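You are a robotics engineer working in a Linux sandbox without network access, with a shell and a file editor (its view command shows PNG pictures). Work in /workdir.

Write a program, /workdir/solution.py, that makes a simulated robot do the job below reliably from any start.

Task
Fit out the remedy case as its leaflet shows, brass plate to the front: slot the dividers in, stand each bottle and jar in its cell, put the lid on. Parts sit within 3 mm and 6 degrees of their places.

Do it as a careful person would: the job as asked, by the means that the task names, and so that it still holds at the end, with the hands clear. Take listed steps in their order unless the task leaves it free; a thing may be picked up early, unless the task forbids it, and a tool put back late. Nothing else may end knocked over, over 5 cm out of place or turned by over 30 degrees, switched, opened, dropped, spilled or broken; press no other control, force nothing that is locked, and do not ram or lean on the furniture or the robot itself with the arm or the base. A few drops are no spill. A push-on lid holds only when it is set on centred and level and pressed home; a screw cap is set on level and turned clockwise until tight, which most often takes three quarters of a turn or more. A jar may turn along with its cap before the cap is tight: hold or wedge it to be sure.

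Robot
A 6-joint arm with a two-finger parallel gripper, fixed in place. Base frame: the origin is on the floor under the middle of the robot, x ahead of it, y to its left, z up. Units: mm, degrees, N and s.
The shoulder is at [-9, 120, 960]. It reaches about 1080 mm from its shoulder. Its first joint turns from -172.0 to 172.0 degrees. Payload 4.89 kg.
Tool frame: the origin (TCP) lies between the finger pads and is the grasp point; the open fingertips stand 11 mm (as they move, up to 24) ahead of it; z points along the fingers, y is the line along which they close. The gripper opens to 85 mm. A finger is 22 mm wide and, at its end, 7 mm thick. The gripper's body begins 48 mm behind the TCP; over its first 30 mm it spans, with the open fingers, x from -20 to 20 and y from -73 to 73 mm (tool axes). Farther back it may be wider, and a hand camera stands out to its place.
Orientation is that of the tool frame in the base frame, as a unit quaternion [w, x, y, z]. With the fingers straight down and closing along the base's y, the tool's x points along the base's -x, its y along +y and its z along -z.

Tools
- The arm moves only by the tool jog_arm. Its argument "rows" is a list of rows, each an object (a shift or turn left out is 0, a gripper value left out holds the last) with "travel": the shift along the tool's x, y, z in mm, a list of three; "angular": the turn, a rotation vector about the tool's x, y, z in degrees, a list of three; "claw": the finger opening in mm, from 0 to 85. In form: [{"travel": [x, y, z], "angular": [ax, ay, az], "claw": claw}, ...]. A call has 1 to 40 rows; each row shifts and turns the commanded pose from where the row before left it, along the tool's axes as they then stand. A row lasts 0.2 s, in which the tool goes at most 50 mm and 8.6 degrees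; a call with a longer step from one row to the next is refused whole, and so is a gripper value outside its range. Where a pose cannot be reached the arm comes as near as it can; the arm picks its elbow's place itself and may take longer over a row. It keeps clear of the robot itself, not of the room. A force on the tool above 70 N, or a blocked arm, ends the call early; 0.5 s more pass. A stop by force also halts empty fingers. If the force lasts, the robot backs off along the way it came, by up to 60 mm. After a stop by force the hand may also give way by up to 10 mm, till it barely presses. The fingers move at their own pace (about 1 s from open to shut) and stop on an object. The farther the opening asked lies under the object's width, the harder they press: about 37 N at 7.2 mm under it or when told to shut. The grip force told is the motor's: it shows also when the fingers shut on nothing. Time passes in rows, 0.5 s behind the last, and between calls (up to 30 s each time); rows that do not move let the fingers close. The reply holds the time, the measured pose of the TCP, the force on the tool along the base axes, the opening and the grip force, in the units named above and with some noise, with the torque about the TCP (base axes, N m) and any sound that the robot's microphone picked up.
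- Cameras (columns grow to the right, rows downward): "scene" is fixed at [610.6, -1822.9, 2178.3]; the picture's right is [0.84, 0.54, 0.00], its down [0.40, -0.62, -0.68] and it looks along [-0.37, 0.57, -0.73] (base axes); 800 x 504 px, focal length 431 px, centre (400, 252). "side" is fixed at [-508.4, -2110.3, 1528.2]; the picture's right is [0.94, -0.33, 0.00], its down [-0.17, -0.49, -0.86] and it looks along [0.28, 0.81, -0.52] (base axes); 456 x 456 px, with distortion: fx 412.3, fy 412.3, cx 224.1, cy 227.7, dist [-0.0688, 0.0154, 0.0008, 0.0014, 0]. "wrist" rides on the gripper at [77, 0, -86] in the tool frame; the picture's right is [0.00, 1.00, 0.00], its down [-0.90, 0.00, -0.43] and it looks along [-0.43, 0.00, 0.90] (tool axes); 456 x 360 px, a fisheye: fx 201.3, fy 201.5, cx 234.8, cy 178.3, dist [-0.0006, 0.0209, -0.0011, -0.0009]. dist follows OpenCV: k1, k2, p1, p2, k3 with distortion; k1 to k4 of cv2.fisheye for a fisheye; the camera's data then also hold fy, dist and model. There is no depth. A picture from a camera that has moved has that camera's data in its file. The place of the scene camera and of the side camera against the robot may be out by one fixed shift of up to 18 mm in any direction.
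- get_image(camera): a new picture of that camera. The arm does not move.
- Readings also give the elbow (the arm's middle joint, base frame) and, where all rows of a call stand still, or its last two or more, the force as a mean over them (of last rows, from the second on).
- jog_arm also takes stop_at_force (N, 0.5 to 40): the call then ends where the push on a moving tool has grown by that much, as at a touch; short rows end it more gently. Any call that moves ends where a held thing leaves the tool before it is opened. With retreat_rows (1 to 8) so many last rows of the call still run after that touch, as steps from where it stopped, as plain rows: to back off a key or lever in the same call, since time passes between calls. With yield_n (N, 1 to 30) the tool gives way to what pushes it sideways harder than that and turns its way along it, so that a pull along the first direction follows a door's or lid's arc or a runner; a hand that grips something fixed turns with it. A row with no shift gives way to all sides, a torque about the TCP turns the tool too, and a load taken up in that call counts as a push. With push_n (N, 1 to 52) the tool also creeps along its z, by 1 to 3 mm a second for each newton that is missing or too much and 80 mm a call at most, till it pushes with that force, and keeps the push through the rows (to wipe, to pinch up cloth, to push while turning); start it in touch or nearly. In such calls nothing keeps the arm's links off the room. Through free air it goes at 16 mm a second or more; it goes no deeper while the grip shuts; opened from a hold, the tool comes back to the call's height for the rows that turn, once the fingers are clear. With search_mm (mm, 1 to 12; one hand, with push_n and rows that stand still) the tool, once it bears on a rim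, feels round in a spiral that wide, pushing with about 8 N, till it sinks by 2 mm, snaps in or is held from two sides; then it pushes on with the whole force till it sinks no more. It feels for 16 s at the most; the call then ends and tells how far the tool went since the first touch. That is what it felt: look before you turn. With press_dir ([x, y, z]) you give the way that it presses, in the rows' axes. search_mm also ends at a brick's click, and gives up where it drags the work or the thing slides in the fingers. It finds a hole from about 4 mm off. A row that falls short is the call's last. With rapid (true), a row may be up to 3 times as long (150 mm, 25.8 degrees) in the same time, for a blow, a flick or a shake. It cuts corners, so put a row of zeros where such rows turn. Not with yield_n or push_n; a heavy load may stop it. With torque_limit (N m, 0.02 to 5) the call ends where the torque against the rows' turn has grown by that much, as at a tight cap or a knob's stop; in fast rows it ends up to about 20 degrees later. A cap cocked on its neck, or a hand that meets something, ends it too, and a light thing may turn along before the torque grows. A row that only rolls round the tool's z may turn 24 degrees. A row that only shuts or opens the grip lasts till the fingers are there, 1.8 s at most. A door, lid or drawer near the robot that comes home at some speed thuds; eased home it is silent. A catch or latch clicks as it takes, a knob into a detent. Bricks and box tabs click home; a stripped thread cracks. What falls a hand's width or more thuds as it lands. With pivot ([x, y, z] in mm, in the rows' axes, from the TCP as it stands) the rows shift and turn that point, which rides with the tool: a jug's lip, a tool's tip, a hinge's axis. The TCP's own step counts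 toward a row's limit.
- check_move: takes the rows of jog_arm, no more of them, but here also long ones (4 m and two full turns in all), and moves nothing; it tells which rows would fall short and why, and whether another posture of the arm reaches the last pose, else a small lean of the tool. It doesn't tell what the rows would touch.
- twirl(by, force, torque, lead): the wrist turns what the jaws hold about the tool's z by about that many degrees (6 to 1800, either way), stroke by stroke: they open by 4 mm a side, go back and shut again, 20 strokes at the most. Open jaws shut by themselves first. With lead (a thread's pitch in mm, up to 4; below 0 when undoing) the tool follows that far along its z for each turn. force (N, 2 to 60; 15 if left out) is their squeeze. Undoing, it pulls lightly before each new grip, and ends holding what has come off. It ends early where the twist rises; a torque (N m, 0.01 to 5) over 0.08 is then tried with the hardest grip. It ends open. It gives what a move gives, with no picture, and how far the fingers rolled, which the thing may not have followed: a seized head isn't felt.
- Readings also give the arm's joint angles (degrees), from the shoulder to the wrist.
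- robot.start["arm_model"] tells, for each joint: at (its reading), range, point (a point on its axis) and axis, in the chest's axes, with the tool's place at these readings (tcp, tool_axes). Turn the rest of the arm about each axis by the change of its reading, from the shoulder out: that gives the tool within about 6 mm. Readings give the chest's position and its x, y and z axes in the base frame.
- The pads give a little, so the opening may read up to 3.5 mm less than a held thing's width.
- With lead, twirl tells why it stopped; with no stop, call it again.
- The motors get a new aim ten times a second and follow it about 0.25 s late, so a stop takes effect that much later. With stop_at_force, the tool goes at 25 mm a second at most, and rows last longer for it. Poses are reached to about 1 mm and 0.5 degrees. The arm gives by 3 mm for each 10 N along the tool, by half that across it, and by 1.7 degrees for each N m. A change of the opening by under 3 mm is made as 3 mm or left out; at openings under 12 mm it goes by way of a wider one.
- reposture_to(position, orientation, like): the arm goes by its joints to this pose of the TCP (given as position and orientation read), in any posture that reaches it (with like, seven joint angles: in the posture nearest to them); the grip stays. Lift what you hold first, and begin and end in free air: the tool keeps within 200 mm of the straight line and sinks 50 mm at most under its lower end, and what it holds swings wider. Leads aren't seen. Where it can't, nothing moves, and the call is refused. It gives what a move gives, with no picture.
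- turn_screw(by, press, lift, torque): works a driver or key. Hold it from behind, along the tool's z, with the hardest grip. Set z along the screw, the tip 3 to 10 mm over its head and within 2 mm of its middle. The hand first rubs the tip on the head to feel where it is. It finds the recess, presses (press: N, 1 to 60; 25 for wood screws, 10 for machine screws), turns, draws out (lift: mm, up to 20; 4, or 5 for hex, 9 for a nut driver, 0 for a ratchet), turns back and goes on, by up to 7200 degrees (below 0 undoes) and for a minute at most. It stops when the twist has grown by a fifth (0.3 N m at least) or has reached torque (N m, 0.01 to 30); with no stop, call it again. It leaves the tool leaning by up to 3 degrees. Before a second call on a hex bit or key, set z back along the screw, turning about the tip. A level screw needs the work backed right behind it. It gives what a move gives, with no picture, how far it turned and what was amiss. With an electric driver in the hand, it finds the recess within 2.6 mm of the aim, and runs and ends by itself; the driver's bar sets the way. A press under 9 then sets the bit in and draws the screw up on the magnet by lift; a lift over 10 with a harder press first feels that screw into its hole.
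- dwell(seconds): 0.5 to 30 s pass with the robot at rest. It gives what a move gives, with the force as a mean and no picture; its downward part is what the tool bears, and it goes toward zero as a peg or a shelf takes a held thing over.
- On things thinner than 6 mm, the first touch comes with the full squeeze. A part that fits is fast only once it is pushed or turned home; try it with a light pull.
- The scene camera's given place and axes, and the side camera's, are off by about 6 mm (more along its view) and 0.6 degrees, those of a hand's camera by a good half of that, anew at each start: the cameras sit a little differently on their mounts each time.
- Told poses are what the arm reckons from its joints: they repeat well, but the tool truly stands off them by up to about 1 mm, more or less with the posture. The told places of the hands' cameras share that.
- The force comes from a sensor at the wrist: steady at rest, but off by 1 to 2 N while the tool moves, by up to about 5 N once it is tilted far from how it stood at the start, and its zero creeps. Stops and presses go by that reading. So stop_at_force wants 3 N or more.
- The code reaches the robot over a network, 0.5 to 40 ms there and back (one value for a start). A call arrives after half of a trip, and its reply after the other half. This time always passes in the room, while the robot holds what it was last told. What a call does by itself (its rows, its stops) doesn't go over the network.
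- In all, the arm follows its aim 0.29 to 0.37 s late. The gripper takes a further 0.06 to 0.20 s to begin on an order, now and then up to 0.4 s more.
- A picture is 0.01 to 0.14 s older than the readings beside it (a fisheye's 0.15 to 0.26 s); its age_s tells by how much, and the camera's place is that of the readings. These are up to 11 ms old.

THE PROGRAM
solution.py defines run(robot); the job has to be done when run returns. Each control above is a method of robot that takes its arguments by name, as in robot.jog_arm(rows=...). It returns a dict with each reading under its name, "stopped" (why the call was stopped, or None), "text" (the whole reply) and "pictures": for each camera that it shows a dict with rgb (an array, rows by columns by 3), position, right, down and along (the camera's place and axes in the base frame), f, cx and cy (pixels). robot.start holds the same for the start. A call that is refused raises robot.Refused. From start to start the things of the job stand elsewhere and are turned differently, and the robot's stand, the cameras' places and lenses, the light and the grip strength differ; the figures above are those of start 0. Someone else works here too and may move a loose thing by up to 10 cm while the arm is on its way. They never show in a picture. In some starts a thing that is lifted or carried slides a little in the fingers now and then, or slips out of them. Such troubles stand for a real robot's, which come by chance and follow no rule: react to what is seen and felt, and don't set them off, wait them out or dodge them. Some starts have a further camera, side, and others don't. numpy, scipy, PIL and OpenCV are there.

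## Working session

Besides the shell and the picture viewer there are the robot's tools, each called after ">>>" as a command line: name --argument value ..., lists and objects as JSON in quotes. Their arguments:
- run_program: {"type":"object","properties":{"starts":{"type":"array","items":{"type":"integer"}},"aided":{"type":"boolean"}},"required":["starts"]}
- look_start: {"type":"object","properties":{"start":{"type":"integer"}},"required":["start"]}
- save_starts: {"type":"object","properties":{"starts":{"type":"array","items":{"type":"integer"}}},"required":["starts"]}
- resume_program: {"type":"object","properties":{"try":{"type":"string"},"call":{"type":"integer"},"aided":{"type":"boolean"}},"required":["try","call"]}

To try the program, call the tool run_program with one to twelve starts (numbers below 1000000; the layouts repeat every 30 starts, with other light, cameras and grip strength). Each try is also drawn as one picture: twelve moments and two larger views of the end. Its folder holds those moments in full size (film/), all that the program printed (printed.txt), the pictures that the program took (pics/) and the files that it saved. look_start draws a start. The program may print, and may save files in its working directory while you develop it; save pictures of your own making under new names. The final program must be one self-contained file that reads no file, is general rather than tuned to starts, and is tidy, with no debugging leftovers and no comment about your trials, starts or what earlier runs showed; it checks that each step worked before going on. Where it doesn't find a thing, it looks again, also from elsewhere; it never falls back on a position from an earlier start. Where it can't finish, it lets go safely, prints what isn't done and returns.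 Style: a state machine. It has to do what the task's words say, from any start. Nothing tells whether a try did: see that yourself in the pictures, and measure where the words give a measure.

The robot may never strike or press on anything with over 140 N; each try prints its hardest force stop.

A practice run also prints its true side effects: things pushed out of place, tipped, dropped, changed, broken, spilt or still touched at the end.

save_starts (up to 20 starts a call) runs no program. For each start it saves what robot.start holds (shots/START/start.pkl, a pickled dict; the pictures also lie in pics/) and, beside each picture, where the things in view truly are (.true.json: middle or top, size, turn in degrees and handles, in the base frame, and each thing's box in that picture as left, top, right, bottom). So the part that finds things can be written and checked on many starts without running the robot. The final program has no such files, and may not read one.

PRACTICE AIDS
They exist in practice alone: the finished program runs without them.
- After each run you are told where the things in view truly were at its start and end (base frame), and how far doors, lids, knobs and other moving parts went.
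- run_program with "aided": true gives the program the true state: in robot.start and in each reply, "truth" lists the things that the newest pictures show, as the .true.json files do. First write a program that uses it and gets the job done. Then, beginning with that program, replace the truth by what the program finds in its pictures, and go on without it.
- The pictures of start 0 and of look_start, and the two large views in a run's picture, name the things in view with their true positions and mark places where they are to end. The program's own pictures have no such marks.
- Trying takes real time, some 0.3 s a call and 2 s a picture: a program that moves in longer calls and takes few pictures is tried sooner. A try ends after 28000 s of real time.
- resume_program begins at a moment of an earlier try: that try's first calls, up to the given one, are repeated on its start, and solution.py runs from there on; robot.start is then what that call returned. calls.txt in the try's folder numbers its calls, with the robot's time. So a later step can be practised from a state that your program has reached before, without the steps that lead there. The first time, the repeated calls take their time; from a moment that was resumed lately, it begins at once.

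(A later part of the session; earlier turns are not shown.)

```bash
cd /workdir; cat src/f_parts.py
```

```text
# ---------------------------------------------------------------------------------------------- parts

class Part:
    """A part of the job: where it is, where it belongs, and how it is seen, held and put in."""
    approach_opening = 20.0      # of the fingers round the part
    shut = 0.0                   # opening asked for to hold it
    well_in = 15.0               # this near its seat, it is guided the rest of the way
    seating_force = 5.0
    second_tries = ()            # shifts to try, one after another, where it does not go in

    def __init__(self, name, goal, half, height, width):
        self.name, self.goal, self.height, self.width = name, goal, height, width
        self.corners = np.array([(x, y, 0) for x in (-half[0], half[0]) for y in (-half[1], half[1])])
        self.pose = None         # where it stands
        self.home = None         # where it last stood beside the case
        self.done = False
        self.setbacks = 0

    def top(self, pose):
        return carry(pose, self.height * Z)

    def show_pose(self, seat):
        """Where it is held for a last look before it goes in."""
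        return seat

    def enter(self, arm, seat, held):
        """Bring it into the mouth of its seat. Gives the seat as felt, or None if it is blocked."""
        entry = raised(seat, CASE_LIP + 6 + arm.table - origin(seat)[2]) @ inv(held)
        if arm.move(entry, step=5.0, touch=5.0):
            return None
        arm.settle(entry)
        return seat


class Divider(Part):
    second_tries = ((0, 0), (0, 0.8), (0, -0.8), (-1.2, 0), (1.2, 0), (0, 1.5), (0, -1.5))

    def __init__(self, name, goal, half_length, rack, slot, grip_choices):
        super().__init__(name, goal, (half_length, PLATE_HALF_THICK), PLATE_HEIGHT, 3.2)
        self.half_length, self.rack, self.slot, self.grip_choices = half_length, rack, slot, grip_choices
        self.outline = plate_outline(half_length)

    def look(self, arm):
        return arm.look(self.top(self.pose), 150.0, heading(self.pose), opening=self.approach_opening)

    def measure(self, views):
        correction, share = fit(views, self.pose, self.outline, None, (0, 3, 0, 0, 0, 1.5))
        pose = self.pose @ correction
        return pose if share > 0.4 and plate_shows(views[-1], pose, self.half_length) else None

    def grips(self, others):
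        """Deep grips that leave the fingers inside one cell of the case. The slot lets the divider lean a little."""
        for along, tilt, lean in self.grip_choices:
            slope, across = np.tan(np.radians(abs(tilt))), 22 * np.cos(np.radians(tilt))
            depth = min(24.0, (32 - across) / max(slope, 1e-3))
            toward_camera = 1.0 if tilt >= 0 else -1.0
            lowest_corner = (along + toward_camera * (depth * slope - across) / 2, 0, self.height - depth)
            stance = self.pose @ frame(4 * Z, roll=lean) @ frame(-4 * Z)
            yield stance, hand(lowest_corner, 0, tilt) @ frame((-11 * toward_camera, 0, -TIP))

    def show_pose(self, seat):
        return seat @ frame((self.half_length - 20, 0, 0)) if self.half_length > 50 else seat @ frame((15, 0, 0))

    def measure_held(self, view, pose):
        correction, share = fit([view], pose, plate_tip_outline(self.half_length), None, (4, 1.5, 0, 0, 0, 0))
        return frame(origin(correction) * X) if share > 0.4 else np.eye(4)

    def enter(self, arm, seat, held):
        """Dip the near end behind the lip, bring it up to the wall, and only then lower the far end."""
        dip = 6.0
        slant = np.degrees(np.arcsin(8.0 / self.half_length))

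        def tool(inward, rise, slant):
            at_lip = (inward - self.half_length, 0, CASE_LIP - CASE_FLOOR + rise)
            return seat @ frame(at_lip, pitch=-slant) @ frame((self.half_length, 0, -dip)) @ inv(held)

        entry = tool(2.5, dip + 6, slant)
        if arm.move(arm.clear(entry), step=20.0) or arm.move(entry, step=5.0, touch=5.0):
            return None
        arm.settle(entry)
        if arm.move(tool(2.5, 0, slant), step=1.5, touch=4.0):
            return None
        if arm.move(tool(-1.0, 0, slant), step=0.5, touch=4.0):
            seat = seat @ frame(difference(tool(-1.0, 0, slant) @ held, arm.pose @ held)[0] * X)
        way = [tool(-1.0, 0, slant * share) for share in (0.5, 0)] + [tool(0.0, -5, 0)]
        return None if arm.move(*way, step=1.5, turn=slant / 10, touch=5.0) else seat

    def seen_seated(self, views, seat):
        correction, share = fit(views, seat, self.outline, None, (0, 1.5, 2, 0, 1, 0), pivot=PLATE_HEIGHT * Z)
        return share > 0.4 and abs(origin(correction)[1]) < 2.0

    def press_points(self):
        return [(x, 0, self.height) for x in (20 - self.half_length, self.half_length - 20)]


class Vessel(Part):
    approach_opening = 40.0
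    shut = 10.0
    well_in = 28.0
    second_tries = ((0, 0), (2, 0), (-2, 0))

    def __init__(self, name, cell, colour):
        is_bottle = name.endswith('bottle')
        self.shape = BOTTLE if is_bottle else JAR
        self.colours = (colour, AMBER, colour) if is_bottle else (colour, colour, CORK)
        super().__init__(name, frame((*cell, CASE_FLOOR)), (17, 17), self.shape.height, 2 * self.shape.stopper_radius)

    def look(self, arm):
        return arm.look(self.top(self.pose @ frame((-15, 0, 0))), 150.0, heading(self.pose),
                        opening=self.approach_opening)

    def measure(self, views):
        correction, share = fit(views, self.pose, self.shape.outline, None, (6, 6, 0, 0, 0, 0), past_fingers=True)
        pose = self.pose @ correction
        colours = vessel_colours(views, pose, past_fingers=True)
        return pose if share > 0.38 and colour_miss(colours, self.colours) < 0.3 else None

    def grips(self, others):
        """By the stopper, with the fingers turned away from close neighbours."""
        def room(yaw):
            fingers = carry(self.pose @ frame(yaw=yaw), [(0, 28, 0), (0, -28, 0)])[:, :2]
            return min([28.0] + [norm(fingers - origin(other)[:2], axis=1).min() for other in others])

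        for tilt in (0, 10):
            yaw = max((0, 30, -30, 60, -60, 90), key=room)
            yield self.pose, hand((0, 0, self.height - 16), yaw, tilt) @ frame(-TIP * Z)

    def measure_held(self, view, pose):
        correction, share = fit([view], pose, self.shape.outline, None, (3, 1.5, 5, 1.5, 6, 0),
                                pivot=(0, 0, self.height - 8), past_fingers=True)
        return correction if share > 0.35 and gap(correction, np.eye(4)) > 2.0 else np.eye(4)

    def seen_seated(self, views, seat):
        correction, share = fit(views, seat, self.shape.top_outline, None, (4, 4, 6, 0, 0, 0))
        return share > 0.35 and norm(origin(correction)) < 4.5

    def press_points(self):
        return [(0, 0, self.height)]


class Lid(Part):
    approach_opening = 40.0
    well_in = 4.5
    seating_force = 10.0
    second_tries = ((0, 0), (-1.2, 0), (1.2, 0), (0, 1.2), (0, -1.2))

    def __init__(self):
        super().__init__('lid', frame(CASE_SHOULDER * Z), CASE_HALF, 87.0, 12.0)

    def look(self, arm):
        return arm.look(carry(self.pose, (0, 0, LID_TOP)), 240.0, heading(self.pose) - 90, opening=self.approach_opening)

    def measure(self, views):
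        correction, share = fit(views, self.pose, lid_outline, None, (6, 6, 0, 0, 0, 3))
        pose = self.pose @ correction
        return pose if share > 0.45 and handle_shows(views, pose) else None

    def grips(self, others):
        """By the handle, a round bar, so the hand may lean toward the robot."""
        for lean in (0, 10, 20):
            yield self.pose, frame(HANDLE_HEIGHT * Z, pitch=-lean) @ hand((0, 0, 0), -90) @ frame((0, 0, 18 - TIP))

    def measure_held(self, view, pose):
        correction, share = fit([view], pose, box_outline(CASE_HALF, LID_TOP), None, (3, 5, 5, 5, 5, 3),
                                pivot=HANDLE_HEIGHT * Z)
        return correction if share > 0.55 else np.eye(4)

    def seen_seated(self, views, seat):
        correction, share = fit(views, seat, lid_outline, None, (3, 3, 5, 2, 3, 2), pivot=LID_TOP * Z)
        return share > 0.45 and norm(carry(correction, self.corners) - self.corners, axis=1).max() < 4.0

    def press_points(self):
        return [(x, y, LID_TOP) for x, y in ((-25, 85), (25, 85), (25, -85), (-25, -85))]


@dataclass
class Rack:
    """A wooden block with slots for dividers; usual is where it tends to stand beside the case."""
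    half: tuple
    height: float
    usual: tuple
    pose: np.ndarray = None


def all_parts():
    """The parts in the leaflet's order."""
    short_rack, long_rack = Rack((49.5, 76.0), 13.0, (36, 250, 0)), Rack((12.5, 109.0), 12.0, (128, 250, 0))
    short_grips = ((14, 0, 0), (14, 10, 0), (14, 20, 0))
    long_grips = ((0, 0, 0), (0, -20, 0), (40, -20, 0), (0, -35, 0), (40, -35, 0), (40, -45, 0), (40, -35, 6), (40, -45, 6))
    parts = [Divider(f'short divider {n + 1}', frame((0, y, CASE_FLOOR)), 40.5, short_rack, frame((0, y, 3)), short_grips)
             for n, y in enumerate((-60, -20, 20, 60))]
    parts.append(Divider('long divider', frame(CASE_FLOOR * Z, -90), 100.5, long_rack, frame(3 * Z, -90), long_grips))
    return parts + [Vessel(*entry) for entry in PLAN] + [Lid()]
```

```bash
cd /workdir; cat src/g_job.py
```

```text
# -------------------------------------------------------------------------------------- state machine

WORK_AREA = frame((700, 100, 750))      # about the middle of the table's part that the arm reaches
MOST_SETBACKS = 8                       # for one part


class Job:
    """Each state is a method that does one step, checks it and gives the next state."""

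    def __init__(self, robot):
        self.arm = Arm(robot)
        self.parts = all_parts()
        self.part = self.parts[0]
        self.case = None
        self.rim = None
        self.grip = None        # pose of the tool in the part's frame
        self.held = None        # pose of the held part in the tool frame
        self.misses = 0         # how often the held part has not gone in
        self.seat_gap = 0.0     # how far above its seat the part was let go

    def run(self):
        state = self.find_case
        while state:
            try:
                state = state()
            except (Trouble, self.arm.robot.Refused) as trouble:
                state = self.after_trouble(state, trouble)

    def after_trouble(self, state, trouble):
        print(f'{self.part.name}: {trouble}')
        self.part.setbacks += 1
        if state == self.give_up:
            return self.report
        if isinstance(trouble, Dropped):
            self.hold(None)
        if self.part.setbacks > MOST_SETBACKS:
            return self.give_up
        if self.rim is None:
            return self.find_case
        if self.held is not None:
            return self.put_back
        return {Missing: self.search, Stuck: self.take_out}.get(type(trouble), self.start_over)

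    # ---- the case

    def find_case(self):
        """Find the case by its dots, and look at them from six sides to learn how the camera sits on the hand."""
        arm = self.arm
        for x, y in ((0, 0), (0, 300), (0, -300), (-200, 0)):
            view = arm.look(carry(WORK_AREA, (x - 80, y, 0)), 470.0, 0.0, opening=85.0)
            guess, match = find_dots(view, WORK_AREA @ frame((x, y, 0)), (300, 480))
            if match > 0.6:
                break
        else:
            raise Missing('the case is not to be seen')
        views, poses = [], []
        for distance, yaw, tilt, roll in ((260, 0, 0, 0), (220, 0, -18, 0), (200, 0, 18, 0), (205, 90, 0, 0),
                                          (230, 0, 0, 20), (205, -90, 0, 0)):
            arm.table = origin(guess)[2] + (0 if poses else 10)
            view = arm.look(carry(guess, CASE_FLOOR * Z), distance, heading(guess) + yaw, tilt, roll)
            pose, _ = find_dots(view, guess, (40, 40))
            correction, share = fit([view], pose, lambda eye: DOTS, None, (4, 4, 12, 0, 0, 4))
            if share > 0.55:
                views.append(view)
                poses.append(pose @ correction)
                guess = poses[0]
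        if len(views) < 5 or max(gap(pose, guess) for pose in poses) > 20:
            raise Missing('the dots in the case are not clear')
        self.case, arm.correction = calibrate(views, poses)
        arm.table = origin(self.case)[2]
        self.rim = Rim(self.views_of_case(CASE_SHOULDER, 185.0), self.case)
        return self.next_part

    def views_of_case(self, height, distance):
        return [self.arm.look(carry(self.case, (-5, y, height)), distance, heading(self.case)) for y in (70, -70)]

    def watch_case(self):
        """Measure the case, which is loose, from above both ends. Gives the two views."""
        for _ in range(4):
            views = self.views_of_case(CASE_SHOULDER, 185.0)
            correction, share = fit(views, self.case, CASE_OUTLINE, BRIGHTER, (6, 6, 0, 0, 0, 3))
            match, pose = max((self.rim.find(views, guess) for guess in (self.case, self.case @ correction)), key=first)
            if match < 0.55 and share < 0.45:
                share, pose = find_box(self.views_of_case(0.0, 380.0), CASE_HALF, CASE_SHOULDER, BRIGHTER, self.case,
                                       (110, 110), range(-45, 46, 3))
                self.case = pose if share > 0.3 else self.case
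                continue
            before, self.case = self.case, pose if match >= 0.55 else self.case @ correction
            if gap(before, self.case) < 4.0:
                return views
        raise Trouble('the case is not to be seen')

    # ---- finding a part

    def next_part(self):
        waiting = [part for part in self.parts if not part.done]
        if not waiting:
            return self.report
        self.part = waiting[0]
        return self.search if self.part.pose is None else self.locate

    def start_over(self):
        """Free the hand and look again where the part was."""
        self.arm.grip(max(self.arm.opening, self.part.width + 8))
        self.rise()
        return self.search if self.part.pose is None else self.locate

    def search(self):
        """Look over the part's usual place, and more widely if it is not there."""
        survey = {Divider: self.survey_racks, Vessel: self.survey_vessels, Lid: self.survey_lid}[type(self.part)]
        self.rise()
        self.part.pose = None
        for wide in (False, True):
            survey(wide)
            if self.part.pose is not None:
                return self.locate
        raise Missing('it is not to be seen')

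    def views_round(self, x, y, height):
        """Three views of a place beside the case, from other spots after each setback."""
        turn = frame((min(x, 20), y, 0), yaw=20 * self.part.setbacks)
        return [self.arm.look(carry(self.case @ turn, spot), height, heading(self.case))
                for spot in ((-35, -70, 0), (40, 0, 0), (-35, 70, 0))]

    def survey_racks(self, wide):
        rack = self.part.rack
        around = self.case @ frame(rack.usual)
        views = [self.arm.look(carry(around, (x, y, 0)), 360.0 if wide else 250.0, heading(self.case) + yaw)
                 for x, y, yaw in ((0, -60, -90), (-30, 0, 0 if rack.usual[0] < 80 else -90), (0, 60, -90))]
        share, pose = find_box(views, rack.half, rack.height, BLUER, around, (130, 130) if wide else (25, 25),
                               range(-45, 46, 3) if wide else range(-9, 10, 3))
        if share > 0.3:
            rack.pose = pose
            for part in self.parts:
                if getattr(part, 'rack', None) is rack and not part.done:
                    part.pose = pose @ part.slot

    def survey_vessels(self, wide):
        """Find all bottles and jars that stand beside the case, and tell them apart by their colours."""
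        waiting = [part for part in self.parts if isinstance(part, Vessel) and not part.done]
        places = [(-70, 260), (-60, -255)]
        if wide:
            places += [(-190, -255), (80, -255), (-60, -430), (-130, 0), (110, 0), (-190, 260), (80, 260), (-70, 430)]
        found = []
        for x, y in places:
            views = self.views_round(x, y, 310.0)
            for guess, _ in scan(views, circle(79.5 * Z, 10.2, 24), None, self.case @ frame((x, y, 0)), (135, 170),
                                 cell=1.5, count=16):
                correction, share = max((fit(views, guess, shape.outline, None, (5, 5, 0, 0, 0, 0))
                                         for shape in (BOTTLE, JAR)), key=lambda each: each[1])
                colours = vessel_colours(views, guess @ correction)
                costs = [colour_miss(colours, part.colours) + 0.5 * max(0.0, 0.55 - share) for part in waiting]
                if np.any(abs(carry(inv(self.case), origin(guess))[:2]) > CASE_HALF):
                    found.append((np.array(costs), guess @ correction))
        distinct = []
        for costs, pose in sorted(found, key=lambda each: each[0].min()):
            if all(gap(pose, other) > 25 for _, other in distinct):
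                distinct.append((costs, pose))
        costs = np.minimum([costs for costs, _ in distinct], 0.2)
        for place, number in zip(*linear_sum_assignment(costs)):
            waiting[number].pose = distinct[place][1] if costs[place, number] < 0.2 else None

    def survey_lid(self, wide):
        for x, y in [(90, -255)] + wide * [(-80, -255), (60, -420), (-130, 0), (-80, 260)]:
            self.part.pose = find_lid(self.views_round(x, y, 340.0), self.case @ frame((x, y, 0)), (120, 120))
            if self.part.pose is not None:
                break

    def locate(self):
        """Measure the part from close by, go over it, and make sure that it is still there."""
        arm, part = self.arm, self.part
        views = [part.look(arm)]
        self.measure(views)
        others = [other.pose for other in self.parts
                  if isinstance(other, Vessel) and other is not part and other.pose is not None]
        for choice, (stance, grip) in enumerate(part.grips(others)):
            way = self.way_to(stance @ grip)
            if way:
                break
        else:
            raise Trouble('it is out of reach')
        arm.move(*way, opening=part.approach_opening)
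        if arm.move(self.over(stance @ grip), step=5.0, touch=6.0, rest=1):
            raise Missing('something is in the way over it')
        views.append(arm.picture())
        self.measure(views[1:])
        self.measure(views)
        part.pose, self.grip = list(part.grips(others))[choice]
        part.home = part.pose
        return self.pick

    def measure(self, views):
        pose = self.part.measure(views)
        if pose is None:
            raise Missing('it is not where it was')
        self.part.pose = pose

    def over(self, tool):
        """A gripping pose, raised till the fingertips are over the part."""
        return raised(tool, self.part.top(self.part.pose)[2] + 10 - carry(tool, HAND_CORNERS)[:, 2].min())

    def lift(self, tool):
        """The way up from a gripping pose. Once it is out of its slot, a divider also comes toward the robot."""
        top = raised(tool, self.arm.table + HEADROOM - origin(self.part.pose)[2])
        return raised(tool, 30.0), drawn_back(top, 15.0 * isinstance(self.part, Divider))

    def way_to(self, tool):
        """A way to the place over a gripping pose, if that and the lift from it are in reach with a little to spare."""
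        farther = drawn_back(tool, -3.0)
        return self.arm.route(self.over(tool), farther, *self.lift(farther))

    # ---- moving a part

    def hold(self, held):
        self.held = held
        self.arm.load = np.zeros((0, 3)) if held is None else carry(held, self.part.corners)

    def rise(self):
        self.arm.move(self.arm.clear(self.arm.aim), step=15.0)

    def shut_fingers(self):
        arm, part = self.arm, self.part
        arm.grip(part.shut)
        width = arm.opening
        if abs(width - part.width) > 2.0:
            self.hold(None)
            arm.grip(max(part.approach_opening, min(width + 8, 85.0)))
            raise Missing(f'the fingers shut to {width:.0f} mm')

    def pick(self):
        arm, part = self.arm, self.part
        tool = part.pose @ self.grip
        arm.move(self.over(tool))
        if arm.move(tool, step=5.0, touch=6.0):
            raise Trouble('the fingers met something on the way down')
        arm.settle(tool)
        self.shut_fingers()
        self.hold(inv(self.grip))
        self.misses = 0
        out, top = self.lift(tool)
        arm.move(out, step=7.5)
        arm.move(top, step=15.0)
        return self.insert

    def seat(self):
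        """Where the held part belongs. A vessel is round: it goes in with the hand square to the case."""
        seat = self.case @ self.part.goal
        if isinstance(self.part, Vessel):
            seat = seat @ frame(yaw=-heading(self.grip))
        return seat

    def insert(self):
        """Carry the part over its seat, see how it sits in the fingers, and lower it till it bears."""
        arm, part = self.arm, self.part
        arm.travel(part.show_pose(self.seat()) @ inv(self.held), step=30.0, rest=1)
        if arm.opening < part.width - 2.0:
            raise Dropped('the fingers are empty')
        held = self.held @ part.measure_held(arm.picture(), arm.pose @ self.held)
        shift = ((0, 0), *part.second_tries)[self.misses]
        seat = self.seat() @ frame((*shift, 0))
        arm.travel(seat @ inv(held), step=20.0)
        seat = part.enter(arm, seat, held)
        if seat is not None and arm.move(raised(seat, -12.0) @ inv(held), step=2.5, touch=part.seating_force):
            self.seat_gap = origin(arm.pose @ held)[2] - origin(seat)[2]
            if self.seat_gap < part.well_in:
                return self.release
        return self.draw_out

    def draw_out(self):
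        """The part did not go in: lift it, make sure of the case and of the grip, and try again."""
        arm, part = self.arm, self.part
        print(f'{part.name}: it did not go in')
        arm.move(raised(arm.aim, 20.0), step=4.0)
        self.rise()
        self.misses += 1
        if self.misses > len(part.second_tries):
            raise Trouble('it does not go in')
        if not isinstance(part, Lid):
            self.watch_case()
        return self.regrip if isinstance(part, Divider) and self.misses % 2 else self.insert

    def regrip(self):
        """Stand a divider on top of its rack between loose fingers, where it settles level, and take hold anew."""
        arm, part = self.arm, self.part
        tool = part.home @ frame((0, -7, part.rack.height - 3)) @ self.grip
        arm.travel(tool, step=30.0)
        arm.move(raised(tool, 30.0), step=10.0)
        if not arm.move(raised(tool, -8.0), step=2.5, touch=4.0):
            raise Trouble('the rack is not where it was')
        arm.grip(part.width + 6)
        arm.move(tool, step=2.5, touch=6.0)
        self.shut_fingers()
        self.rise()
        return self.insert

    def release(self):
        arm, part = self.arm, self.part
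        arm.grip(part.width + 8)
        self.hold(None)
        arm.headroom = max(HEADROOM, part.top(part.goal)[2] + 12)
        self.rise()
        return self.verify

    def verify(self):
        """See that the part sits in its place."""
        arm, part = self.arm, self.part
        if isinstance(part, Lid):
            views = self.views_of_case(CASE_SHOULDER + LID_TOP, 200.0)
        else:
            views = self.watch_case()
        part.pose = self.case @ part.goal
        part.done = abs(self.seat_gap) < 3.0 and part.seen_seated(views, part.pose)
        return self.next_part if part.done else self.press

    def press(self):
        """Where it is in doubt whether the part is home, press on it lightly and feel how high it stands."""
        arm, part = self.arm, self.part
        heights = []
        for point in part.press_points():
            tool = part.pose @ hand(point, -90 * isinstance(part, Lid)) @ frame(-TIP * Z)
            arm.travel(tool, opening=0.0)
            if not arm.move(raised(tool, -8.0), step=2.5, touch=7.0):
                raise Missing('it is not in its place')
            heights.append(origin(arm.pose)[2] - origin(tool)[2])
            self.rise()
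        part.done = max(heights) < 2.5
        if part.done:
            return self.next_part
        part.pose = raised(part.pose, np.mean(heights))
        raise Stuck('it stands too high')

    def take_out(self):
        """Take a part that has stuck out of the case again."""
        self.arm.travel(self.part.pose @ self.grip, opening=self.part.approach_opening)
        return self.pick

    # ---- the end

    def put_back(self):
        """Set the held part down where it was picked up."""
        arm, part = self.arm, self.part
        self.rise()
        part.pose = part.home
        arm.travel(part.pose @ inv(self.held), step=30.0)
        arm.move(raised(part.pose, -12.0) @ inv(self.held), step=2.5, touch=5.0)
        arm.grip(part.width + 8)
        self.hold(None)
        self.rise()
        self.watch_case()
        return self.locate

    def give_up(self):
        if self.held is not None:
            self.put_back()
        self.rise()
        return self.report

    def report(self):
        waiting = [part.name for part in self.parts if not part.done]
        print('Not done: ' + ', '.join(waiting) if waiting else 'The case is fitted out and its lid is on.')


def run(robot):
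    Job(robot).run()
```

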